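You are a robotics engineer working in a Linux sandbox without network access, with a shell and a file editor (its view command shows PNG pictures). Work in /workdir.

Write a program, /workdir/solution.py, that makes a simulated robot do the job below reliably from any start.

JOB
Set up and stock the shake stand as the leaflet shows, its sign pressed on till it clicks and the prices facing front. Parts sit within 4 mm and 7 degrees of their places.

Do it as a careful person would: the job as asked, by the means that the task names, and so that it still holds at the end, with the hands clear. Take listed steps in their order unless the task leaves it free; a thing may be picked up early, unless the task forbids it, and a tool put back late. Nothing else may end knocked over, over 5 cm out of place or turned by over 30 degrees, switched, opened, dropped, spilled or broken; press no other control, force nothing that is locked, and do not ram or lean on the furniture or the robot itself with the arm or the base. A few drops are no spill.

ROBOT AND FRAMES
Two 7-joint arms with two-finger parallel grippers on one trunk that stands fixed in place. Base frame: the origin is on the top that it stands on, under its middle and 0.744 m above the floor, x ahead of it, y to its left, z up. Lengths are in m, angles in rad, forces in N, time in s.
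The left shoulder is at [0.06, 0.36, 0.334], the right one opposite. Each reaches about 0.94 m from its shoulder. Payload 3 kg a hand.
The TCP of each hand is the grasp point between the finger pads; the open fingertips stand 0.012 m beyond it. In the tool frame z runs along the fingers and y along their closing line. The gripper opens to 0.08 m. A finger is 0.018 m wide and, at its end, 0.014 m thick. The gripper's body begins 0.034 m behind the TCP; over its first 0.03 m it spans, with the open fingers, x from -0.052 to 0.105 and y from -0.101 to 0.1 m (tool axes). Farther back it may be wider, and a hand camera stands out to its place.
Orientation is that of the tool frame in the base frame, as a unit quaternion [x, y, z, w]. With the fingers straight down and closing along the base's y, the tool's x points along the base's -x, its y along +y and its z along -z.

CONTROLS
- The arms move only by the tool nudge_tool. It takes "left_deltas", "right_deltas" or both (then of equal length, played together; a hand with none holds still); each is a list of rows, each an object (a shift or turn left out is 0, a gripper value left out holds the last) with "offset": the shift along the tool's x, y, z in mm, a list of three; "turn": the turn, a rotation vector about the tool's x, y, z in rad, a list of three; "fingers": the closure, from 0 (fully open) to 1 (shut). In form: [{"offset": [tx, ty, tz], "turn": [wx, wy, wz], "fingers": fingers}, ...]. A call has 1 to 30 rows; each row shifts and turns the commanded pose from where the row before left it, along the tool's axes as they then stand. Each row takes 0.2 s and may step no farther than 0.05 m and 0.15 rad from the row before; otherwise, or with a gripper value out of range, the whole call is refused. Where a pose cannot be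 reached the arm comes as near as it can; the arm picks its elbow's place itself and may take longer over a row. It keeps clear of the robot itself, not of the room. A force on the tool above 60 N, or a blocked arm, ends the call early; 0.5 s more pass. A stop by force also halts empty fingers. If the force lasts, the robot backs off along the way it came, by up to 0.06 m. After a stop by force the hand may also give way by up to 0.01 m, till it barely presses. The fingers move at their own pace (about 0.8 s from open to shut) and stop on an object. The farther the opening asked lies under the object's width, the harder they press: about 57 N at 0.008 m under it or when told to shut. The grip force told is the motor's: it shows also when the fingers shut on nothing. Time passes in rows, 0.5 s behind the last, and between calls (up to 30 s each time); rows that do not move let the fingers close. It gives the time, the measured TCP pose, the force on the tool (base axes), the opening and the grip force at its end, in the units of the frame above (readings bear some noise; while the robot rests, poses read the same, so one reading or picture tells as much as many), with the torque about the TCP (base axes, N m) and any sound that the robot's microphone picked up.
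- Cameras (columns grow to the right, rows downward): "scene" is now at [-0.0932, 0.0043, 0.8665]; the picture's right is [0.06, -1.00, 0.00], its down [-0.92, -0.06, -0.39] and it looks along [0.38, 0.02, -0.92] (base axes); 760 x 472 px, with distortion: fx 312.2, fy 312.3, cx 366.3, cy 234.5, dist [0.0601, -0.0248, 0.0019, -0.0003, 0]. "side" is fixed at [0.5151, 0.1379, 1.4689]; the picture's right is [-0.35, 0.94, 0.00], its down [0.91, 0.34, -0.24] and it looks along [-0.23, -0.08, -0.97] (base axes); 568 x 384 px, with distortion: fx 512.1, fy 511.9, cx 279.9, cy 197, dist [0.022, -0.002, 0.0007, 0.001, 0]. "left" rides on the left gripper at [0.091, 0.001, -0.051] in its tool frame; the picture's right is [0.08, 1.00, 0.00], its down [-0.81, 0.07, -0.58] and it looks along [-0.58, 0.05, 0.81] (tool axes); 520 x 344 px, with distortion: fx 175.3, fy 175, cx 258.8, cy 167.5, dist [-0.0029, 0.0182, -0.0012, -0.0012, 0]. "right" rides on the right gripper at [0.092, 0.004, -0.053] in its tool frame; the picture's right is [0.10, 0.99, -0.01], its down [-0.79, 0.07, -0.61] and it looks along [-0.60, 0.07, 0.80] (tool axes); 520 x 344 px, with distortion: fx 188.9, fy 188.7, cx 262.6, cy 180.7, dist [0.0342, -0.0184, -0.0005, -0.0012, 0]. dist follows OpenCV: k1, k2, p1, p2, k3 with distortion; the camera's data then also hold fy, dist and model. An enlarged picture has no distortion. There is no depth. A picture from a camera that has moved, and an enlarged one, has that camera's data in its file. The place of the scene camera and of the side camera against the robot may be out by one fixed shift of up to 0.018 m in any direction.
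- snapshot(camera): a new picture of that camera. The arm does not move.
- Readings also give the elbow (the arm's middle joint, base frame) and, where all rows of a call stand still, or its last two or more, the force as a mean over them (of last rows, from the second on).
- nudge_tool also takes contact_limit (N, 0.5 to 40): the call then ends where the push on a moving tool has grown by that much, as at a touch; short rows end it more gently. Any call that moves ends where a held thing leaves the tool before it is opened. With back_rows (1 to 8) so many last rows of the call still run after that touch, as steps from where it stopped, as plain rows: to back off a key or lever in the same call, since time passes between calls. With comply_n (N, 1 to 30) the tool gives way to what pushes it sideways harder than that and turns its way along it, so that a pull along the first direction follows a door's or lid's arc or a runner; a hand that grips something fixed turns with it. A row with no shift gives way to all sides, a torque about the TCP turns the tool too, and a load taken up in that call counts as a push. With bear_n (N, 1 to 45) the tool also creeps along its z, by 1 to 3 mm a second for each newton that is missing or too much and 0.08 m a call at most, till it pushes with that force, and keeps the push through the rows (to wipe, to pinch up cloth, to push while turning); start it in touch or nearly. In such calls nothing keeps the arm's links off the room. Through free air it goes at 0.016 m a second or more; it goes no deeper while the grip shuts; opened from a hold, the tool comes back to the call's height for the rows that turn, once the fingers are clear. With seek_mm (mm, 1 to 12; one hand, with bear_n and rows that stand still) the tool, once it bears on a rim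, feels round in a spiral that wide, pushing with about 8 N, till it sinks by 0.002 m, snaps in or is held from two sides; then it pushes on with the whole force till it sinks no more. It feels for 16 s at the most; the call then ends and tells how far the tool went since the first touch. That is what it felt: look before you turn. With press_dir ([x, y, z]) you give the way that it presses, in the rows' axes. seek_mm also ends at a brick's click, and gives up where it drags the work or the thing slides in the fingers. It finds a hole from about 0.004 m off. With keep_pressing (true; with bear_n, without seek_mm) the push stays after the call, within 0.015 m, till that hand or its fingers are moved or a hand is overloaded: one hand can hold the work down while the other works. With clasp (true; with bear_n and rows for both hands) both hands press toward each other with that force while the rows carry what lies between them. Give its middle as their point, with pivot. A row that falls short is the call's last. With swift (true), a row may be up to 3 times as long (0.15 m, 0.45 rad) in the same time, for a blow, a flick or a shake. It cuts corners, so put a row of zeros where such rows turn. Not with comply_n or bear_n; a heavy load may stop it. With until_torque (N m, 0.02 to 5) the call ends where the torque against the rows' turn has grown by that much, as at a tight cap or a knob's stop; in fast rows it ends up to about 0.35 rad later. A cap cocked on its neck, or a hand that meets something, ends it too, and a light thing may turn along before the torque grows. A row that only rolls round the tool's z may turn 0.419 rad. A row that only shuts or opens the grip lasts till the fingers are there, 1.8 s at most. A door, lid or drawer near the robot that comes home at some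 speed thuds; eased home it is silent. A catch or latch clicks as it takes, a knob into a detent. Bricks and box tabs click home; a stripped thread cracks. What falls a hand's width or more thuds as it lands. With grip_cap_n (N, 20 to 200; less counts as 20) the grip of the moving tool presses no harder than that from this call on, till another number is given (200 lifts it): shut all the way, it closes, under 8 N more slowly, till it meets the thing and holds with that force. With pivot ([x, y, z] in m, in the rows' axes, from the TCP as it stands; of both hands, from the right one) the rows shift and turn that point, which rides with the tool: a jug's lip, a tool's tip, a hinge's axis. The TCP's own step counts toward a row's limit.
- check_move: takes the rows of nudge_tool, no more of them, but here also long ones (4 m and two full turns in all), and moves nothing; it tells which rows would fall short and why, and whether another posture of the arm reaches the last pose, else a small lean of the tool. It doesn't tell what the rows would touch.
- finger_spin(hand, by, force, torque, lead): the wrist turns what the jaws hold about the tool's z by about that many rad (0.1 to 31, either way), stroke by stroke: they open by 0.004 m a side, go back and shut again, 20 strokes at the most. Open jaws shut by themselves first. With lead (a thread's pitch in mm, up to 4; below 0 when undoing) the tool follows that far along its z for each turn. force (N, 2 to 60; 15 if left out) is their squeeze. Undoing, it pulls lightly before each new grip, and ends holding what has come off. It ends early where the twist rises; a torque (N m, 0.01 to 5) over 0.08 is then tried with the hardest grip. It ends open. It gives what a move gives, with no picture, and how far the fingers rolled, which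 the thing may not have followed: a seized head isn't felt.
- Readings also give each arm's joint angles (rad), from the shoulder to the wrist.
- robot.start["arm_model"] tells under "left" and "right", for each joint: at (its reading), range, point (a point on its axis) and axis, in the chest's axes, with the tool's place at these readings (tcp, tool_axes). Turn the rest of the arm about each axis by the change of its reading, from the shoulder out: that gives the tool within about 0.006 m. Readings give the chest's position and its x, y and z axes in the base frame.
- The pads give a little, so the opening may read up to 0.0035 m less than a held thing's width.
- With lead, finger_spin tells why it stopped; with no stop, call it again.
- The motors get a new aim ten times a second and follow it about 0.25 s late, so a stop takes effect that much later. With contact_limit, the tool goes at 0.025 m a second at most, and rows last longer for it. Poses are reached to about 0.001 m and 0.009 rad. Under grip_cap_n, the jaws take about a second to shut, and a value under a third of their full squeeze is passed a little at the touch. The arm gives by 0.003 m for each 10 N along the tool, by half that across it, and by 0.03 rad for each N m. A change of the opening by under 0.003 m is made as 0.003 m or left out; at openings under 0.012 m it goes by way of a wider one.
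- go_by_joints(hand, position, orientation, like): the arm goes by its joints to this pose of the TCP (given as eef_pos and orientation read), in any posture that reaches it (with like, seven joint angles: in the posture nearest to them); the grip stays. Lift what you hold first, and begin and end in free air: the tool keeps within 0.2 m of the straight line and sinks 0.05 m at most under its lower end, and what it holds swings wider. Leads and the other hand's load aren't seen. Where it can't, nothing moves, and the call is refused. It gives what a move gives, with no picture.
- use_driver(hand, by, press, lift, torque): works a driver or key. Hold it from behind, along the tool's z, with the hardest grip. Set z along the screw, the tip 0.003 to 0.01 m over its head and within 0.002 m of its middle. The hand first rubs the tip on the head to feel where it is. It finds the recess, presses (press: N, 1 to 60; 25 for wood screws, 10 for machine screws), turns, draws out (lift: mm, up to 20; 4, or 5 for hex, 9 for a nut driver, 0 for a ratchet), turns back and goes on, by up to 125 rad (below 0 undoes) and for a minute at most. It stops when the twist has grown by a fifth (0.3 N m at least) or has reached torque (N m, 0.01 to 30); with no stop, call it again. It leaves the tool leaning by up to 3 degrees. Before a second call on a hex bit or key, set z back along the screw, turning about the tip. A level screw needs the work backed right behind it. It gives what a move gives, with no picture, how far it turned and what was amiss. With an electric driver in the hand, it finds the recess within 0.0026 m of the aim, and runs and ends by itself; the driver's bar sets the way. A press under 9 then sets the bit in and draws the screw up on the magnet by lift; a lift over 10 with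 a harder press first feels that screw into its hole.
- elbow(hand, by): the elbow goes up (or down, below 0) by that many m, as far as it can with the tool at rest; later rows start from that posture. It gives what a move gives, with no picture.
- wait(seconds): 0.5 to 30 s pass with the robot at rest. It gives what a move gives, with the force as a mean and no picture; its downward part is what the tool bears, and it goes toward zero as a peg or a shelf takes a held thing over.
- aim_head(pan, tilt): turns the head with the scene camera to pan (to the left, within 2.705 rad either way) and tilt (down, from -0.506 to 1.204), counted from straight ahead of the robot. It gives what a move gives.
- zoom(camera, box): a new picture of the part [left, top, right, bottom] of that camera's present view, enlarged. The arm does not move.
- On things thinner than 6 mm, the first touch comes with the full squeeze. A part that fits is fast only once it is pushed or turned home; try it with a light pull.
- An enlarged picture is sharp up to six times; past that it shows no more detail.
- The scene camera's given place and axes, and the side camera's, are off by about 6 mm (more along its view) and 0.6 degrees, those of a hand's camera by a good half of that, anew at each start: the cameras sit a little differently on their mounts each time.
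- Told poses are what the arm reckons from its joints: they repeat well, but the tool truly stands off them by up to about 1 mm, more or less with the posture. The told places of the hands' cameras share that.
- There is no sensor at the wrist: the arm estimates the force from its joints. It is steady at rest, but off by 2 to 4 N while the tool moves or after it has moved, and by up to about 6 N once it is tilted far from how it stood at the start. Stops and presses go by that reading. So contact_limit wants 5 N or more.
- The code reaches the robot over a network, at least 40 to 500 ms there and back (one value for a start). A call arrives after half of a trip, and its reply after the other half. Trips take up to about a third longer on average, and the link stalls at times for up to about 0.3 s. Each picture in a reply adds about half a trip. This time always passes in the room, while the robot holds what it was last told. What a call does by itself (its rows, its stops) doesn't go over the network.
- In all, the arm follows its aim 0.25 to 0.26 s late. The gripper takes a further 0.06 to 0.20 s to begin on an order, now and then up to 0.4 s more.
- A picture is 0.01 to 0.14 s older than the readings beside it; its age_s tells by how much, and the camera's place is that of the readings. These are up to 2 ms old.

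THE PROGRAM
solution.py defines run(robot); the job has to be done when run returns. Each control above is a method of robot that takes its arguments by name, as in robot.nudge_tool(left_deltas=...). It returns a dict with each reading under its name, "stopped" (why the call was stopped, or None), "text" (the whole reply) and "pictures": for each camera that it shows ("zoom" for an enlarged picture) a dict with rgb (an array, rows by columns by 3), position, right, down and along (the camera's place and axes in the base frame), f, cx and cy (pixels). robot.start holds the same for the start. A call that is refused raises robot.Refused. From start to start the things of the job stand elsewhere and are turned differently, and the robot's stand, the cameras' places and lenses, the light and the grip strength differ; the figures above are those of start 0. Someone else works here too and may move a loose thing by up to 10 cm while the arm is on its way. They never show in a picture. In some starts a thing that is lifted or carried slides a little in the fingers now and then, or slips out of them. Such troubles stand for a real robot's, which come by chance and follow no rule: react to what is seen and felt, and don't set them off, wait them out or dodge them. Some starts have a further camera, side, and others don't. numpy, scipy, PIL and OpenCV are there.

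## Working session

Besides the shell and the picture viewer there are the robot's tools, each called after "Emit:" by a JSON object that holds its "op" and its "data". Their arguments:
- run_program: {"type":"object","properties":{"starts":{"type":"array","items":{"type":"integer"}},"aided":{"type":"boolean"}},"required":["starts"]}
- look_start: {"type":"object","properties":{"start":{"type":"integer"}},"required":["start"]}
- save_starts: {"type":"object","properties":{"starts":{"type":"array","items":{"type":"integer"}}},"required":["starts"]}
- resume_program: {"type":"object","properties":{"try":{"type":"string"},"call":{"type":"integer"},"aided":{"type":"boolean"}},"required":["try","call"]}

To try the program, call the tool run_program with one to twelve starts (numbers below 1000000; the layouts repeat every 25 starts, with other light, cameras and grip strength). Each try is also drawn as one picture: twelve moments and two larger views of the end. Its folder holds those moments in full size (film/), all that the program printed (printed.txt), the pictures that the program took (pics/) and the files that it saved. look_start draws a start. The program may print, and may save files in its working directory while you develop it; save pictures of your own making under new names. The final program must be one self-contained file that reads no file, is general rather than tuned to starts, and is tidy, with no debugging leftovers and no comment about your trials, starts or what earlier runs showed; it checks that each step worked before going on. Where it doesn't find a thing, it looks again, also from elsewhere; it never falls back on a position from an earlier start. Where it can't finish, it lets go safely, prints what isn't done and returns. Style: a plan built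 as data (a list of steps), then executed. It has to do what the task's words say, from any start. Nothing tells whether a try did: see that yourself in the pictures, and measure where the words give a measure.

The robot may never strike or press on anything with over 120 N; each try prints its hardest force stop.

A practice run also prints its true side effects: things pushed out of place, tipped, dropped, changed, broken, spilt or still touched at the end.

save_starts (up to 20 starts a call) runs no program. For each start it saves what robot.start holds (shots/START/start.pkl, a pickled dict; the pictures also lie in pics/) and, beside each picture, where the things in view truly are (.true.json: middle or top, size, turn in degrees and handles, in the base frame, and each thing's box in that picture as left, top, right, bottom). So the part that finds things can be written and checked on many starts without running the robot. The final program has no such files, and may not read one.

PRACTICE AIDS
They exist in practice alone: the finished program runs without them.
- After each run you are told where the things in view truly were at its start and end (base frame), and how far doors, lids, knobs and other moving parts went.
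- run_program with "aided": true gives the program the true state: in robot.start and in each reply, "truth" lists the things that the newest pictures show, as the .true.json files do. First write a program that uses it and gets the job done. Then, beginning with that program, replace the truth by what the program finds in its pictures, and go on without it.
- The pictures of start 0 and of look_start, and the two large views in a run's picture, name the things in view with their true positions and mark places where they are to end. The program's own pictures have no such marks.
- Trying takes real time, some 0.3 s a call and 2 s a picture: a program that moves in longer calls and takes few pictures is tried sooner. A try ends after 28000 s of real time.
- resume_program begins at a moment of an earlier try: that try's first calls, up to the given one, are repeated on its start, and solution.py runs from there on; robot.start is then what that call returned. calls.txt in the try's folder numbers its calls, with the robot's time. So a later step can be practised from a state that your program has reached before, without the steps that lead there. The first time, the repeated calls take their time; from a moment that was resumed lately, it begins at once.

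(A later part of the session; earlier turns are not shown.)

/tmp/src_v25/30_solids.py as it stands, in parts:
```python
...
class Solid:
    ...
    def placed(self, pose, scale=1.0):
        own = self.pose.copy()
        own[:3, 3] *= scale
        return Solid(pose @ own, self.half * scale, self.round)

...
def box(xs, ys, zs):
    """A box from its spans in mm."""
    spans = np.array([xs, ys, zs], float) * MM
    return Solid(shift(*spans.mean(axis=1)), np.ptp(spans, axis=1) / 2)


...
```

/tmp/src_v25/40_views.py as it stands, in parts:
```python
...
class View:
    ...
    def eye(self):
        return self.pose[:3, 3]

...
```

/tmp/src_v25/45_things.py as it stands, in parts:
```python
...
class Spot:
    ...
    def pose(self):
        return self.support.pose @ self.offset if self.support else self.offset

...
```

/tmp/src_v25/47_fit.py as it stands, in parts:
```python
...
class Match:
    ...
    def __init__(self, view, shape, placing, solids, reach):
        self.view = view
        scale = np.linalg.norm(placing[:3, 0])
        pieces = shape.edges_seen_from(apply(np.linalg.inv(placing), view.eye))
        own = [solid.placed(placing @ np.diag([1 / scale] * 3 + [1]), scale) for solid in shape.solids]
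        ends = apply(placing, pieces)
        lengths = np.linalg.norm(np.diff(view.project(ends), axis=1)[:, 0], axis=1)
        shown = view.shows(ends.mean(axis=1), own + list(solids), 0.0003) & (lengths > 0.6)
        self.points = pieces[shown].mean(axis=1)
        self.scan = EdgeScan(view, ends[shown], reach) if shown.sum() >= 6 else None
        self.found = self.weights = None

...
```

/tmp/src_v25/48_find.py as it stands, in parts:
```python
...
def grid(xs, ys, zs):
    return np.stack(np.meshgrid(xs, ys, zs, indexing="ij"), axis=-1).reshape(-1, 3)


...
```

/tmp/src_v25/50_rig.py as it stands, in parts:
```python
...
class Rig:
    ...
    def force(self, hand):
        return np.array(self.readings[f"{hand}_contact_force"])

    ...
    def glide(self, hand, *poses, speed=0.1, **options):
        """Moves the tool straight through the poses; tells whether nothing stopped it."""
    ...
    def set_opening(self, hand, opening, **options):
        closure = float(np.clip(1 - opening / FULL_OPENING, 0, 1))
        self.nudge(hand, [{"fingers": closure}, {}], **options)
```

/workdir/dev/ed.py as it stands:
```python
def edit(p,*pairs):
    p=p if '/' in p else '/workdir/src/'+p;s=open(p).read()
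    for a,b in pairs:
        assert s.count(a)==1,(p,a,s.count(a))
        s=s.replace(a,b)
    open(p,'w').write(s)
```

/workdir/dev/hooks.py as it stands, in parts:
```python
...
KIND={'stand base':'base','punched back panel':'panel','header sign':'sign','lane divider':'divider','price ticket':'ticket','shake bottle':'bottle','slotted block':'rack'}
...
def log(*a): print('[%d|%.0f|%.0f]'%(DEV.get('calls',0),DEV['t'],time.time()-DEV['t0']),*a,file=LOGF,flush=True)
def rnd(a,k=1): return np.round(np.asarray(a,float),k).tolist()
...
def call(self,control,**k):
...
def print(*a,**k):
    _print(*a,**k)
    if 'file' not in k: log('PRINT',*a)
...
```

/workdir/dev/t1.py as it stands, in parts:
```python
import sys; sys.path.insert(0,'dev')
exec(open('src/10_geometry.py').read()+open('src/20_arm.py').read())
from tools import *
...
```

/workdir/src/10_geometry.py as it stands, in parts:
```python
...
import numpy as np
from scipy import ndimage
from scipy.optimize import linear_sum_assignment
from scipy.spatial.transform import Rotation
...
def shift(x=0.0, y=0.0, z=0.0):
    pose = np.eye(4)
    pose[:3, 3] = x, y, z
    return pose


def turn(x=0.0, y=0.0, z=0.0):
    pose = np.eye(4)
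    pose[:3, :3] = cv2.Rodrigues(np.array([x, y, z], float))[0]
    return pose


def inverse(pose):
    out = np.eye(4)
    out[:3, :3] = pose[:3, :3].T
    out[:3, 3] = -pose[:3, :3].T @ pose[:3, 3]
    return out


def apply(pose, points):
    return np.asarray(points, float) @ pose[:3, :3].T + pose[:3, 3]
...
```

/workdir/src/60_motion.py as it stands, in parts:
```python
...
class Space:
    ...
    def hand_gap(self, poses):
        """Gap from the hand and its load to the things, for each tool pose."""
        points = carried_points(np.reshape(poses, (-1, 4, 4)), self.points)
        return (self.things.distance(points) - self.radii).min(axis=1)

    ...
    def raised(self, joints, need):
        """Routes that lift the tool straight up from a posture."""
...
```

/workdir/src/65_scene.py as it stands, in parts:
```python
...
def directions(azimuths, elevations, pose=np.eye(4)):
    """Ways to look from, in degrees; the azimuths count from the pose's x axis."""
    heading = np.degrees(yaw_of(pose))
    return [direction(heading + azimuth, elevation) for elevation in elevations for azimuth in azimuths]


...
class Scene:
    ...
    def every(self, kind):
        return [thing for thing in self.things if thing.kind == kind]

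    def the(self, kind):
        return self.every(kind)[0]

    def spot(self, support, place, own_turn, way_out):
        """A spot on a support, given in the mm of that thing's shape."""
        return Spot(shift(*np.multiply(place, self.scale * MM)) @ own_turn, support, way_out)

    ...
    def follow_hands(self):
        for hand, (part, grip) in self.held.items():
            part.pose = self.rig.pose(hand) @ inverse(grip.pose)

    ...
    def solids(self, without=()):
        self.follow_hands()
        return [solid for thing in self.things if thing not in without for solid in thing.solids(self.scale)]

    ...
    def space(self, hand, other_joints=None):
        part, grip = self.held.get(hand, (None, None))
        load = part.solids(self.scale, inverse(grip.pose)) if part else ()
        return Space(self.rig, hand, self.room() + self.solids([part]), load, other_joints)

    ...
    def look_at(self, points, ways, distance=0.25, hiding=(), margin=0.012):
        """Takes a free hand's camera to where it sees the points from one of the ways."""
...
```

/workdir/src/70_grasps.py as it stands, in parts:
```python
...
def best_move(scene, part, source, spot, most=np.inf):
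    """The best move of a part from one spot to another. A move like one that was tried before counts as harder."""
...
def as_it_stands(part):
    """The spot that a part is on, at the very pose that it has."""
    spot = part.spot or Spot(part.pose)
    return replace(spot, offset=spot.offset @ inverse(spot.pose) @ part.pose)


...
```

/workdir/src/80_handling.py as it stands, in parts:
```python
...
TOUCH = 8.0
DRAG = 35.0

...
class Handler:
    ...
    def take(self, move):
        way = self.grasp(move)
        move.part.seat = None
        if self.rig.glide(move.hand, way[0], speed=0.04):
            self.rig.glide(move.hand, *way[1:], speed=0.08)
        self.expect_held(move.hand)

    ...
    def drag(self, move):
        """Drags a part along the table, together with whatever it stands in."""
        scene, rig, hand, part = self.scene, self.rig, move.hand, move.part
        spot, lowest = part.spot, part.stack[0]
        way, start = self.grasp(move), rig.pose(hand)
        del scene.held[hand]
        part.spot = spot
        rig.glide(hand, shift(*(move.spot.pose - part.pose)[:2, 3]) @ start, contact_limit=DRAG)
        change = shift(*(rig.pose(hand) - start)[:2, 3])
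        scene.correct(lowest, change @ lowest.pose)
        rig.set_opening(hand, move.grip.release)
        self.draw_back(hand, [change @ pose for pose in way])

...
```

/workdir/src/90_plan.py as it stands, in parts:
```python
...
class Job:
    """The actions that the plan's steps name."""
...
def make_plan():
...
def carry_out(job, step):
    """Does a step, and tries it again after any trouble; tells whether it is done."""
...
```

```bash
cd /workdir && cat > /tmp/e7.py <<'E'
exec(open('/workdir/dev/ed.py').read())
edit('10_geometry.py',('''def inverse(pose):
    out = np.eye(4)
    out[:3, :3] = pose[:3, :3].T
    out[:3, 3] = -pose[:3, :3].T @ pose[:3, 3]
    return out


''',''),('from scipy import ndimage\n','from numpy.linalg import inv as inverse\nfrom scipy import ndimage\n'))
edit('47_fit.py',('np.linalg.inv(placing)','inverse(placing)'))
edit('80_handling.py',('''        """Drags a part along the table, together with whatever it stands in."""''','''        """Drags a part over the table with whatever it stands in. The heavy base slides only if its side is raised."""'''),
('''        rig.glide(hand, shift(*(move.spot.pose - part.pose)[:2, 3]) @ start, contact_limit=DRAG)
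        change = shift(*(rig.pose(hand) - start)[:2, 3])
''','''        raised = shift(z=0.008 * (part is lowest)) @ start
        rig.glide(hand, raised, speed=0.01)
        rig.glide(hand, shift(*(move.spot.pose - part.pose)[:2, 3]) @ raised, contact_limit=DRAG)
        change = shift(*(rig.pose(hand) - start)[:2, 3])
        rig.glide(hand, change @ start, speed=0.01)
'''),('DRAG = 35.0','DRAG = 40.0'))
E
python /tmp/e7.py; awk '/put in the left ticket/{f=1} f' runs/031_start33/log.txt | grep -v "hunt\|fit_support\|ODD" | cut -c1-170 | head -60; grep -i "ticket" runs/031_start33/truth.txt | tail -12;  grep -i "bottle" runs/031_start42/truth.txt | tail -4
```

```text
[413|813|1361] carry_out ===== put in the left ticket
[413|813|1361] sits -> False -
[413|813|1375] next_move -> left ticket 0 cost 2.02 grip 1.00 ('VIA', ([276.0, 434.0, 0.0], 91))
[419|832|1387]   measure rack [92] True 0.94/0.92 moved [-0.4, 1.2, 0.0] [0.0, 0.0, 0.0] TRUE [-0.2, -0.9, 0.8] yaw 0.4 tilt 0
[420|832|1388]   measure ticket [93] True 1.00/1.00 moved [0.2, -0.3, -0.1] [-0.0, -0.0, 0.2] TRUE [-0.7, -0.1, 0.6] yaw 0.1 tilt 0
[423|839|1393] grasp -> 0.0436 0.0442 25.5
[430|847|1405]   measure ticket [94] True 1.00/1.00 moved [0.0, -0.2, -0.3] [-0.3, 0.0, -0.0] TRUE [0.1, 0.8, 0.5] yaw 0.3 tilt 0
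[431|847|1406]   measure rack [95] True 0.98/0.96 moved [0.1, -0.5, 0.0] [0.0, 0.0, -0.0] TRUE [-0.3, -0.4, 0.8] yaw 0.4 tilt 0
[433|852|1412] sink -> True left [0.5, -0.2, 0.1] open 0.0436 F [-1.4, 1.4, 0.7]
[435|855|1415] sits -> False -
[435|855|1417] next_move -> left ticket 0 cost 4.59 grip 1.14 direct
[439|860|1421]   measure rack [96] True 0.99/0.98 moved [-0.1, 0.4, 0.0] [0.0, 0.0, -0.0] TRUE [-0.2, -0.8, 0.8] yaw 0.4 tilt 0
[440|860|1422]   measure ticket [97] True 1.00/1.00 moved [0.5, -0.6, -0.2] [0.0, -0.0, -0.1] TRUE [0.2, 0.6, 0.7] yaw 0.5 tilt 0
[443|867|1427] grasp -> 0.0435 0.0442 26.0
[446|871|1433]    ! go_by_joints stopped (left hand): the held thing left the tool None
[446|871|1433] PRINT put in the left ticket: the left arm was stopped: stopped (left hand): the held thing left the tool; the commanded pose is now the measured one
[466|900|1469]   measure panel [102] True 0.91/0.90 moved [-0.0, -0.1, 0.0] [-0.0, 0.0, -0.0] TRUE [0.7, -0.5, 1.2] yaw 0.1 tilt 0
[466|900|1469] locate -> LOCATE base True ([372.0, 87.0, -5.0], 111)
[469|908|1480] locate -> LOCATE rack True ([272.0, 371.0, -5.0], -89)
[469|908|1489] sits -> False -
[469|908|1494] next_move -> left ticket 0 cost 6.50 grip 1.14 direct
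[473|917|1500]   measure rack [104] True 0.88/0.84 moved [-0.1, 0.4, 0.0] [0.0, 0.0, 0.1] TRUE [-0.3, -0.7, 0.8] yaw 0.4 tilt 0
[474|917|1501]   measure ticket [105] False 0.29/0.13 moved [3.5, 1.0, -0.1] [-0.0, 0.0, 0.1] TRUE [0.7, -7.2, -2.5] yaw 0.4 tilt 36
[478|924|1509]   measure ticket [106] False 0.31/0.19 moved [-0.5, -0.2, -0.0] [0.0, 0.0, 0.1] TRUE [0.7, -7.2, -2.5] yaw 0.4 tilt 36
[478|924|1509] PRINT put in the left ticket: the ticket is no longer where it was
[496|950|1547]   measure panel [111] True 0.92/0.91 moved [0.0, -0.0, -0.1] [-0.0, 0.0, 0.0] TRUE [0.7, -0.4, 1.3] yaw 0.0 tilt 0
[496|950|1547] locate -> LOCATE base True ([373.0, 87.0, -5.0], 111)
[499|958|1559] locate -> LOCATE rack True ([272.0, 370.0, -5.0], -90)
[499|958|1564] sits -> False -
[499|958|1603] next_move -> left ticket 0 cost 1.12 grip 0.44 ('VIA', ([277.0, 307.0, 0.0], 90))
[503|982|1616]   measure rack [113] True 0.73/0.77 moved [-0.6, -0.0, 0.0] [0.0, 0.0, 0.2] TRUE [-0.1, -0.0, 0.8] yaw 0.3 tilt 0
[504|982|1617]   measure ticket [114] True 0.68/0.63 moved [-3.4, -2.5, -0.3] [0.1, 0.0, -0.2] TRUE [3.9, -5.4, -2.2] yaw 0.6 tilt 36
[507|990|1621] grasp -> 0.0433 0.0442 25.9
[510|994|1627]    ! go_by_joints stopped (left hand): the held thing left the tool thud
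[513|998|1629] PRINT put in the left ticket: the ticket slipped out of the fingers
[534|1030|1656]   measure panel [119] True 0.93/0.93 moved [-0.0, 0.0, -0.1] [0.0, -0.0, -0.0] TRUE [0.6, -0.5, 1.4] yaw 0.0 tilt 0
[534|1030|1656] locate -> LOCATE base True ([372.0, 87.0, -5.0], 111)
[537|1038|1663] locate -> LOCATE rack True ([272.0, 370.0, -5.0], -89)
[537|1038|1665] sits -> False -
[537|1038|1678] next_move -> left ticket 0 cost 1.45 grip 0.44 ('VIA', ([278.0, 307.0, 0.0], 91))
[541|1059|1689]   measure rack [121] True 0.75/0.79 moved [-0.4, -0.1, 0.0] [0.0, 0.0, 0.1] TRUE [-0.3, -0.0, 0.8] yaw 0.3 tilt 0
[542|1059|1690]   measure ticket [122] False 0.57/0.41 moved [-3.1, -2.5, -0.4] [0.1, -0.0, -0.2] TRUE [8.4, 57.0, 0.5] yaw 0.3 tilt 0
[546|1065|1695]   measure ticket [123] False 0.03/0.00 moved [-0.4, 0.1, -0.0] [0.0, -0.0, 0.1] TRUE [8.4, 57.0, 0.5] yaw 0.3 tilt 0
[546|1065|1695] PRINT put in the left ticket: the ticket is no longer where it was
[564|1094|1724]   measure panel [128] True 0.93/0.92 moved [0.1, -0.1, 0.1] [-0.0, -0.0, -0.0] TRUE [0.4, -0.5, 1.3] yaw 0.0 tilt 0
[564|1094|1724] locate -> LOCATE base True ([372.0, 87.0, -5.0], 111)
[567|1102|1731] locate -> LOCATE rack True ([272.0, 371.0, -5.0], -89)
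[567|1102|1734] sits -> False -
[567|1102|1752] next_move -> left ticket 0 cost 1.17 grip 0.60 ('VIA', ([278.0, 307.0, 0.0], 91))
[571|1126|1765]   measure rack [130] True 0.85/0.73 moved [0.0, -0.7, 0.0] [0.0, 0.0, 0.0] TRUE [-0.5, 0.5, 0.8] yaw 0.4 tilt 0
[572|1126|1766]   measure ticket [131] False 0.39/0.30 moved [-2.3, 0.1, -0.0] [-0.0, 0.0, -0.2] TRUE [8.6, 56.5, 0.5] yaw 0.4 tilt 0
[576|1132|1771]   measure ticket [132] False 0.03/0.00 moved [0.7, 0.1, 0.0] [-0.0, -0.0, -0.1] TRUE [8.6, 56.5, 0.5] yaw 0.4 tilt 0
[576|1132|1771] PRINT put in the left ticket: the ticket is no longer where it was
[577|1137|1774] PRINT Not done: put in the left ticket; put in the right ticket; check the stand; take the hands clear.
[577|1137|1774] PRINT VERDICT worst 57.8 left ticket [57.8, -0.8, 0.4] 0 0 right ticket [-57.6, -0.8, 0.4] 0 0
1 0 price ticket [0.22, 0.37, 0.021] 91.0 0
1 0 price ticket [0.221, 0.298, 0.021] -89.0 0
1 0 price ticket [0.219, 0.443, 0.021] 91.0 0
370 740 price ticket [0.305, 0.439, 0.081] 90.0 0
386 765 price ticket [0.278, 0.433, 0.08] 90.0 4
396 787 price ticket [0.277, 0.434, 0.021] 91.0 0
407 803 price ticket [0.448, 0.117, 0.094] 111.0 0
413 813 price ticket [0.437, 0.112, 0.029] 111.0 0
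451 879 price ticket [0.284, 0.435, 0.018] 91.0 36
518 1007 price ticket [0.398, 0.394, -0.003] -100.0 90
1 0 shake bottle [0.231, -0.249, 0.057] -133.0 0
1 0 shake bottle [0.383, -0.092, 0.057] 154.0 0
1 0 shake bottle [0.183, -0.03, 0.057] -105.0 0
93 237 shake bottle [0.169, -0.24, 0.017] -169.0 90
```

View /workdir/runs/031_start33/film.png

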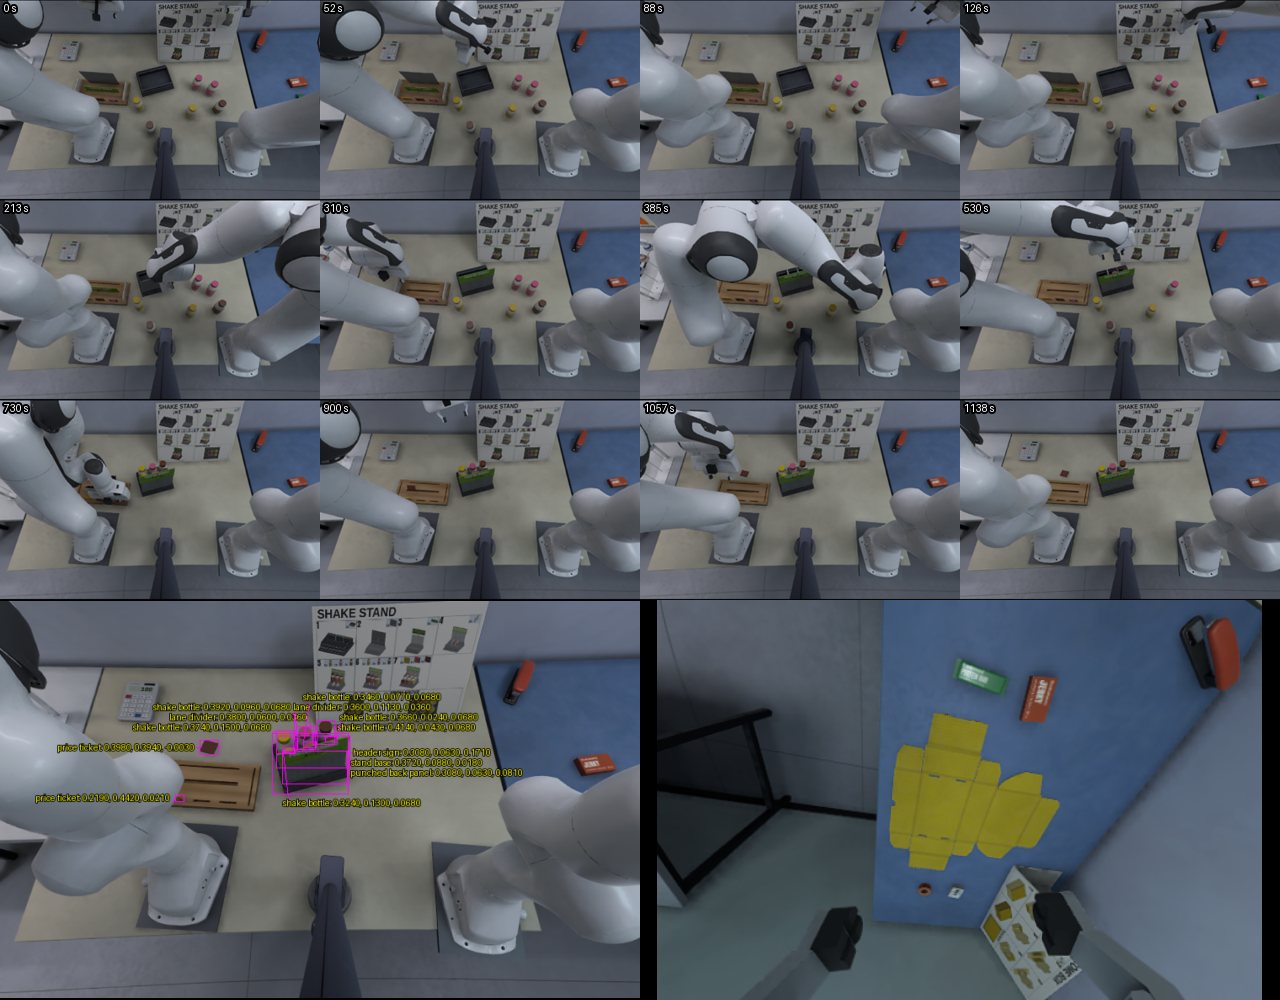

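```bash
cd /workdir && cat > dev/x2.py <<'E'
def run(robot):
    job,plan=Job(robot),make_plan();sc,rig=job.scene,job.rig
    rng=np.random.default_rng(int(robot.start['pictures']['left']['rgb'].sum()))
    for step in plan[:9]: carry_out(job,step)
    def drop(part):
        try:
            m=best_move(sc,part,as_it_stands(part),as_it_stands(part))
            job.handler.take(m);h=m.hand;d=rng.normal(size=2)*rng.choice([0.008,0.03,0.05])
            to=shift(*d,rng.uniform(0,0.06))@rig.pose(h)@turn(*rng.normal(size=3)*[.12,.12,.3])
            if part.kind=='bottle': rig.call('wait',seconds=1);print('F',rig.force(h))
            if sc.space(h).hand_gap(to)[0]>0.01: rig.glide(h,to)
            sc.follow_hands();rig.set_opening(h,0.08);del sc.held[h];at=part.pose[:3,3]*[1,1,0];sc.things.remove(part)
            sc.unexplored=[box((-150,150),(-150,150),(0,130)).placed(shift(*at))];rig.glide(h,shift(z=0.05)@rig.pose(h))
            pts=at+grid([-.15,0,.15],[-.15,0,.15],[0.02]);ns=[]
            for az in ((0,-30,30),(120,90,150),(-120,-90,-150)):
                with suppress(NoWay): ns.append(sc.look_at(pts,directions(az,(55,68)),0.33,sc.solids(),0).n)
            sc.unexplored=[];T=[t for t in DEV['truth'] if KIND.get(t['name'])==part.kind and 'size' in t]
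            log('DROPPED',repr(dict(kind=part.kind,flavour=part.flavour,at=rnd(at,3),views=ns,truth=[(t['centre'],t['yaw'],t['tilt']) for t in T])))
        except Exception as e: log('FAILED',part.kind,traceback.format_exc()[-300:]);sc.held.clear()
    r=rng.random()
    if r<0.5: drop(sc.the('sign'))
    else: carry_out(job,plan[9])
    for part in sc.every('divider')+sc.every('ticket')+sc.every('bottle')[:3]: drop(part)
E
./mk dev/x2.py
```

```text
(no output)
```

Emit:
{"op": "run_program", "data": {"starts": [29,32,34,37,26,28], "aided": true}}

```text
start 29: the program ran to its end; ended at 754 s after 388 calls; force stops 0; side effects: shake sign was dropped, not set down; picture: runs/033_start29/film.png
truly, at the start (base frame, m): stand base middle [0.184, 0.041, 0.017], turned -91.0 degrees; punched back panel middle [0.309, 0.353, 0.075], turned -106.0 degrees; lane divider middle [0.298, 0.499, 0.028], turned 74.0 degrees; lane divider middle [0.221, 0.236, 0.028], turned 74.0 degrees; price ticket middle [0.206, 0.383, 0.02], turned 74.0 degrees; shake bottle middle [0.459, 0.138, 0.056], turned 89.0 degrees; shake bottle middle [0.326, -0.208, 0.056], turned 3.0 degrees; price ticket middle [0.184, 0.31, 0.02], turned 74.0 degrees; shake bottle middle [0.104, -0.137, 0.056], turned 63.0 degrees; shake bottle middle [0.425, -0.206, 0.056], turned 102.0 degrees; price ticket middle [0.227, 0.456, 0.02], turned 74.0 degrees; shake bottle middle [0.465, -0.065, 0.056], turned -67.0 degrees; shake bottle middle [0.381, 0.052, 0.056], turned -124.0 degrees; header sign middle [0.264, 0.366, 0.028], turned 74.0 degrees; stand leaflet middle [0.631, -0.23, 0.136], turned -89.0 degrees; stapler arm middle [0.653, -0.601, 0.034], turned to -0.0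 degrees (shut 0.0, open 9.0)
truly, at the end (base frame, m): stand base middle [0.302, 0.041, 0.017], turned -92.0 degrees; punched back panel middle [0.376, 0.038, 0.083], turned 88.0 degrees; lane divider middle [0.298, 0.499, 0.028], turned 74.0 degrees; lane divider middle [0.182, 0.199, -0.006], turned -95.0 degrees; price ticket middle [0.18, 0.424, 0.004], turned 74.0 degrees; shake bottle middle [0.57, 0.071, 0.018], turned 34.0 degrees; shake bottle middle [0.326, -0.208, 0.056], turned 3.0 degrees; price ticket middle [0.175, 0.292, 0.032], turned 90.0 degrees; shake bottle middle [0.104, -0.137, 0.056], turned 63.0 degrees; shake bottle middle [0.425, -0.206, 0.056], turned 102.0 degrees; price ticket middle [0.246, 0.656, -0.005], turned 39.0 degrees; shake bottle middle [0.46, 0.024, 0.018], turned -9.0 degrees; shake bottle middle [0.389, 0.233, 0.056], turned -115.0 degrees; header sign middle [0.243, 0.366, 0.015], turned 69.0 degrees; slotted block middle [0.259, 0.367, 0.002], turned -106.0 degrees; jerky box middle [0.365, -0.747, 0.035], turned -165.0 degrees
truly, parts that move: stapler arm turns from 0 (shut) to 9 (open) degrees: -0 at the start, -0 to -0 on the way, -0 at the end
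see that the hands can get at the base: the base did not come along
F [ 0.3 -0.9 -3. ]
F [ 0.3 -1.1 -4.2]
F [-0.3  0.4 -2.5]

start 32: the program ran to its end; ended at 799 s after 400 calls; force stops 0; side effects: shake banana was dropped, not set down; picture: runs/033_start32/film.png
truly, at the start (base frame, m): stand base middle [0.289, 0.181, 0.022], turned -88.0 degrees; punched back panel middle [0.294, 0.527, 0.082], turned -82.0 degrees; lane divider middle [0.22, 0.66, 0.034], turned 98.0 degrees; lane divider middle [0.261, 0.377, 0.034], turned 98.0 degrees; price ticket middle [0.183, 0.511, 0.025], turned 98.0 degrees; shake bottle middle [0.305, 0.023, 0.062], turned -52.0 degrees; shake bottle middle [0.446, 0.091, 0.062], turned 79.0 degrees; price ticket middle [0.194, 0.432, 0.025], turned 98.0 degrees; shake bottle middle [0.32, -0.081, 0.062], turned 157.0 degrees; shake bottle middle [0.364, -0.182, 0.062], turned -142.0 degrees; price ticket middle [0.172, 0.589, 0.025], turned 98.0 degrees; shake bottle middle [0.24, -0.186, 0.062], turned -66.0 degrees; shake bottle middle [0.162, 0.077, 0.062], turned -128.0 degrees; header sign middle [0.246, 0.52, 0.034], turned 98.0 degrees; yellow-collared spray head middle [0.205, 0.896, 0.096], turned -86.0 degrees; yellow trigger middle [0.203, 0.925, 0.142], turned to -0.0 degrees (shut 0.0, open 20.0)
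truly, at the end (base frame, m): stand base middle [0.407, 0.21, 0.022], turned -88.0 degrees; punched back panel middle [0.482, 0.212, 0.091], turned -88.0 degrees; lane divider middle [0.22, 0.663, 0.034], turned 98.0 degrees; lane divider middle [0.306, 0.343, 0.008], turned -82.0 degrees; price ticket middle [0.173, 0.547, 0.038], turned 110.0 degrees; shake bottle middle [0.419, -0.377, 0.062], turned -142.0 degrees; shake bottle middle [0.201, -0.059, 0.062], turned 49.0 degrees; price ticket middle [0.161, 0.325, -0.001], turned 11.0 degrees; shake bottle middle [0.339, -0.055, 0.062], turned -160.0 degrees; shake bottle middle [0.472, -0.147, 0.062], turned 178.0 degrees; price ticket middle [0.223, 0.541, 0.018], turned 6.0 degrees; shake bottle middle [0.24, -0.186, 0.062], turned -66.0 degrees; shake bottle middle [0.342, -0.362, 0.062], turned 1.0 degrees; header sign middle [0.482, 0.212, 0.19], turned -88.0 degrees; stand leaflet middle [0.605, -0.161, 0.129], turned -86.0 degrees
truly, parts that move: yellow trigger turns from 0 (shut) to 20 (open) degrees: -0 at the start, -0 to -0 on the way, -0 at the end; stapler arm turns from 0 (shut) to 9 (open) degrees: -0 at the start, -0 to -0 on the way, -0 at the end
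F [-0.6  0.8 -4.4]
F [ 0.2  1.  -4.4]
F [ 0.1  0.  -4.6]

start 34: the program ran to its end; ended at 793 s after 351 calls; force stops 0; side effects: shake cocoa was dropped, not set down; picture: runs/033_start34/film.png
truly, at the start (base frame, m): stand base middle [0.281, 0.098, 0.014], turned -125.0 degrees; punched back panel middle [0.356, 0.39, 0.069], turned -89.0 degrees; lane divider middle [0.304, 0.52, 0.025], turned 91.0 degrees; lane divider middle [0.308, 0.258, 0.025], turned 91.0 degrees; price ticket middle [0.253, 0.388, 0.017], turned 91.0 degrees; shake bottle middle [0.352, -0.11, 0.051], turned -148.0 degrees; shake bottle middle [0.269, -0.128, 0.051], turned -152.0 degrees; price ticket middle [0.254, 0.315, 0.017], turned 91.0 degrees; shake bottle middle [0.13, -0.077, 0.051], turned 160.0 degrees; shake bottle middle [0.35, -0.226, 0.051], turned 82.0 degrees; price ticket middle [0.252, 0.461, 0.017], turned 91.0 degrees; shake bottle middle [0.448, -0.262, 0.051], turned 92.0 degrees; shake bottle middle [0.353, -0.378, 0.051], turned -115.0 degrees; header sign middle [0.311, 0.389, 0.025], turned 91.0 degrees; stand leaflet middle [0.609, -0.273, 0.126], turned -92.0 degrees; stapler arm middle [0.632, -0.625, 0.029], turned to -0.0 degrees (shut 0.0, open 9.0)
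truly, at the end (base frame, m): stand base middle [0.366, 0.069, 0.014], turned -124.0 degrees; punched back panel middle [0.422, 0.032, 0.077], turned 56.0 degrees; lane divider middle [0.305, 0.52, 0.025], turned 91.0 degrees; lane divider middle [0.263, 0.187, -0.008], turned -81.0 degrees; price ticket middle [0.278, 0.298, 0.01], turned -91.0 degrees; shake bottle middle [0.536, 0.2, 0.051], turned -156.0 degrees; shake bottle middle [0.255, -0.199, 0.015], turned 132.0 degrees; price ticket middle [0.2, 0.501, -0.007], turned 95.0 degrees; shake bottle middle [0.13, -0.077, 0.051], turned 160.0 degrees; shake bottle middle [0.35, -0.226, 0.051], turned 82.0 degrees; price ticket middle [0.278, 0.382, 0.01], turned -1.0 degrees; shake bottle middle [0.448, -0.262, 0.051], turned 92.0 degrees; shake bottle middle [0.353, -0.378, 0.051], turned -115.0 degrees; header sign middle [0.308, 0.399, 0.037], turned 87.0 degrees; stand leaflet middle [0.609, -0.273, 0.126], turned -92.0 degrees; jerky box middle [0.34, -0.763, 0.017], turned -82.0 degrees
truly, parts that move: stapler arm turns from 0 (shut) to 9 (open) degrees: -0 at the start, -0 to -0 on the way, -0 at the end
F [-1.9 -0.2 -3.2]
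F [ 1.4  1.1 -1.4]
F [ 1.   1.4 -1.6]

start 37: the program ran to its end; ended at 938 s after 420 calls; force stops 0; side effects: shake divider was dropped, not set down; picture: runs/033_start37/film.png
truly, at the start (base frame, m): stand base middle [0.161, 0.12, 0.022], turned -95.0 degrees; punched back panel middle [0.446, 0.28, 0.083], turned -93.0 degrees; lane divider middle [0.4, 0.426, 0.034], turned 87.0 degrees; lane divider middle [0.385, 0.14, 0.034], turned 87.0 degrees; price ticket middle [0.334, 0.286, 0.025], turned 87.0 degrees; shake bottle middle [0.304, -0.222, 0.063], turned -122.0 degrees; shake bottle middle [0.198, -0.186, 0.063], turned -119.0 degrees; price ticket middle [0.33, 0.206, 0.025], turned 87.0 degrees; shake bottle middle [0.479, -0.208, 0.063], turned 56.0 degrees; shake bottle middle [0.445, -0.018, 0.063], turned -24.0 degrees; price ticket middle [0.338, 0.365, 0.025], turned 87.0 degrees; shake bottle middle [0.246, -0.317, 0.063], turned -35.0 degrees; shake bottle middle [0.352, 0.032, 0.063], turned 138.0 degrees; header sign middle [0.398, 0.283, 0.034], turned 87.0 degrees; stand leaflet middle [0.63, -0.257, 0.123], turned -89.0 degrees; slotted block middle [0.392, 0.283, 0.006], turned -93.0 degrees
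truly, at the end (base frame, m): stand base middle [0.313, -0.001, 0.022], turned -95.0 degrees; punched back panel middle [0.389, -0.009, 0.091], turned -95.0 degrees; lane divider middle [0.425, 0.484, 0.01], turned 87.0 degrees; lane divider middle [0.661, 0.133, -0.002], turned 159.0 degrees; price ticket middle [0.382, 0.237, 0.025], turned 130.0 degrees; shake bottle middle [0.304, -0.222, 0.063], turned -122.0 degrees; shake bottle middle [0.32, -0.38, 0.063], turned -89.0 degrees; price ticket middle [0.275, 0.379, -0.001], turned 162.0 degrees; shake bottle middle [0.479, -0.208, 0.063], turned 56.0 degrees; shake bottle middle [0.414, -0.316, 0.063], turned -24.0 degrees; price ticket middle [0.435, 0.364, 0.024], turned 63.0 degrees; shake bottle middle [0.232, -0.209, 0.023], turned 23.0 degrees; shake bottle middle [0.494, 0.064, 0.063], turned 157.0 degrees; header sign middle [0.433, 0.26, 0.02], turned 94.0 degrees; slotted block middle [0.392, 0.283, 0.006], turned -93.0 degrees; stand leaflet middle [0.63, -0.257, 0.123], turned -89.0 degrees
truly, parts that move: stapler arm turns from 0 (shut) to 9 (open) degrees: -0 at the start, -0 to -0 on the way, -0 at the end
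F [-0.2 -0.6 -4.4]
F [-2.6  0.3 -5.4]
F [-0.6 -2.3 -4.5]

start 26: the program ran to its end; ended at 545 s after 304 calls; force stops 0; side effects: shake berry ticket was dropped, not set down; picture: runs/033_start26/film.png
truly, at the start (base frame, m): stand base middle [0.378, 0.145, 0.023], turned -81.0 degrees; punched back panel middle [0.334, 0.434, 0.08], turned -103.0 degrees; lane divider middle [0.314, 0.577, 0.034], turned 77.0 degrees; lane divider middle [0.255, 0.313, 0.034], turned 77.0 degrees; price ticket middle [0.231, 0.457, 0.026], turned 77.0 degrees; shake bottle middle [0.303, -0.187, 0.061], turned 69.0 degrees; shake bottle middle [0.31, -0.1, 0.061], turned 39.0 degrees; price ticket middle [0.214, 0.384, 0.026], turned 77.0 degrees; shake bottle middle [0.162, -0.279, 0.061], turned 133.0 degrees; shake bottle middle [0.157, 0.057, 0.061], turned 171.0 degrees; price ticket middle [0.247, 0.53, 0.026], turned 77.0 degrees; shake bottle middle [0.148, -0.056, 0.061], turned -143.0 degrees; shake bottle middle [0.372, -0.028, 0.061], turned 98.0 degrees; header sign middle [0.289, 0.444, 0.034], turned 77.0 degrees; stand leaflet middle [0.599, -0.169, 0.138], turned -89.0 degrees; stapler arm middle [0.642, -0.571, 0.037], turned to -0.0 degrees (shut 0.0, open 9.0)
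truly, at the end (base frame, m): stand base middle [0.378, 0.145, 0.023], turned -81.0 degrees; punched back panel middle [0.447, 0.156, 0.088], turned 99.0 degrees; lane divider middle [0.315, 0.579, 0.034], turned 77.0 degrees; lane divider middle [0.344, 0.314, 0.043], turned 79.0 degrees; price ticket middle [0.244, 0.469, 0.019], turned 167.0 degrees; shake bottle middle [0.303, -0.187, 0.061], turned 69.0 degrees; shake bottle middle [0.31, -0.1, 0.061], turned 39.0 degrees; price ticket middle [0.169, 0.383, 0.01], turned 150.0 degrees; shake bottle middle [0.142, -0.185, 0.024], turned -163.0 degrees; shake bottle middle [0.104, 0.05, 0.061], turned 170.0 degrees; price ticket middle [0.267, 0.553, 0.019], turned -139.0 degrees; shake bottle middle [0.148, -0.056, 0.061], turned -143.0 degrees; shake bottle middle [0.244, -0.07, 0.024], turned 149.0 degrees; header sign middle [0.174, 0.529, 0.003], turned 86.0 degrees; yellow-collared spray head middle [0.294, 0.866, 0.098], turned -90.0 degrees; purple-collared spray head middle [0.364, 0.867, 0.098], turned -90.0 degrees
truly, parts that move: stapler arm turns from 0 (shut) to 9 (open) degrees: -0 at the start, -0 to -0 on the way, -0 at the end; yellow mailer left inner wall turns from 90 (shut) to 0 (open) degrees: 0 at the start, 0 to 0 on the way, 0 at the end
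F [ 2.4  1.5 -4.6]
F [-0.1  0.7 -1.6]
F [-0.8  0.7 -3.6]

start 28: the program ran to its end; ended at 784 s after 348 calls; force stops 0; side effects: shake cocoa was dropped, not set down; picture: runs/033_start28/film.png
truly, at the start (base frame, m): stand base middle [0.4, 0.125, 0.015], turned 0.0 degrees; punched back panel middle [0.375, 0.404, 0.071], turned -87.0 degrees; lane divider middle [0.317, 0.535, 0.026], turned 93.0 degrees; lane divider middle [0.332, 0.268, 0.026], turned 93.0 degrees; price ticket middle [0.27, 0.398, 0.018], turned 93.0 degrees; shake bottle middle [0.398, -0.167, 0.053], turned 34.0 degrees; shake bottle middle [0.221, -0.007, 0.053], turned -12.0 degrees; price ticket middle [0.274, 0.324, 0.018], turned 93.0 degrees; shake bottle middle [0.099, -0.167, 0.053], turned 17.0 degrees; shake bottle middle [0.205, -0.259, 0.053], turned 100.0 degrees; price ticket middle [0.266, 0.472, 0.018], turned 93.0 degrees; shake bottle middle [0.314, -0.051, 0.053], turned 154.0 degrees; shake bottle middle [0.361, -0.289, 0.053], turned 79.0 degrees; header sign middle [0.329, 0.402, 0.026], turned 93.0 degrees; stand leaflet middle [0.628, -0.252, 0.135], turned -91.0 degrees; calculator middle [0.677, 0.495, 0.001], turned -72.0 degrees
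truly, at the end (base frame, m): stand base middle [0.431, 0.127, 0.015], turned 0.0 degrees; punched back panel middle [0.43, 0.197, 0.079], turned -180.0 degrees; lane divider middle [0.336, 0.581, -0.007], turned 53.0 degrees; lane divider middle [0.318, 0.305, 0.011], turned -101.0 degrees; price ticket middle [0.214, 0.474, -0.007], turned -29.0 degrees; shake bottle middle [0.449, -0.245, 0.053], turned 26.0 degrees; shake bottle middle [0.202, 0.002, 0.053], turned 4.0 degrees; price ticket middle [0.274, 0.319, 0.013], turned 87.0 degrees; shake bottle middle [0.099, -0.167, 0.053], turned 17.0 degrees; shake bottle middle [0.205, -0.259, 0.053], turned 100.0 degrees; price ticket middle [0.295, 0.405, 0.011], turned -176.0 degrees; shake bottle middle [0.358, -0.131, 0.016], turned -150.0 degrees; shake bottle middle [0.361, -0.289, 0.053], turned 79.0 degrees; header sign middle [0.38, 0.41, 0.013], turned 139.0 degrees
F [-1.1 -3.2 -4. ]
F [-1.  -0.8 -3. ]
F [-0.9 -0.6 -3.4]
```

```bash
cd /workdir && wc -l src/*.py && cat mk && ls dev && ls runs | tail -30
```

```text
    86 src/10_geometry.py
   128 src/20_arm.py
   130 src/30_solids.py
   125 src/40_views.py
   156 src/45_things.py
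   140 src/47_fit.py
   100 src/48_find.py
   102 src/50_rig.py
   184 src/60_motion.py
   208 src/65_scene.py
   255 src/67_survey.py
   213 src/70_grasps.py
    61 src/75_stand.py
   109 src/77_room.py
   233 src/80_handling.py
   190 src/90_plan.py
  2420 total
#!/bin/sh
cd /workdir && cat src/*.py dev/hooks.py "$@" > solution.py && python -m py_compile solution.py && rm -rf __pycache__
a1.py
a2.py
col1.py
e1.py
e10.py
e11.py
e12.py
e2.py
e3.py
e4.py
e5.py
e6.py
e7.py
e8.py
e9.py
ed.py
ev.py
fitbase.py
gaps.py
hooks.py
layouts.py
ld.py
lib0.py
lib1.py
odd.sh
off.py
sim.py
study.py
t1.py
t10.py
t11.py
t12.py
t13.py
t14.py
t15.py
t16.py
t17.py
t18.py
t19.py
t2.py
t20.py
t21.py
t22.py
t23.py
t24.py
t25.py
t26.py
t27.py
t28.py
t29.py
t3.py
t30.py
t31.py
t32.py
t33.py
t34.py
t35.py
t36.py
t4.py
t5.py
t6.py
t7.py
t8.py
t9.py
tools.py
x1.py
x2.py
028_start110
028_start111
028_start127
028_start152
028_start177
028_start52
028_start77
029_start111
030_start12
030_start13
030_start14
030_start15
030_start16
030_start17
031_start29
031_start32
031_start33
031_start34
031_start37
031_start38
031_start39
031_start41
031_start42
032_start29
033_start26
033_start28
033_start29
033_start32
033_start34
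033_start37
```

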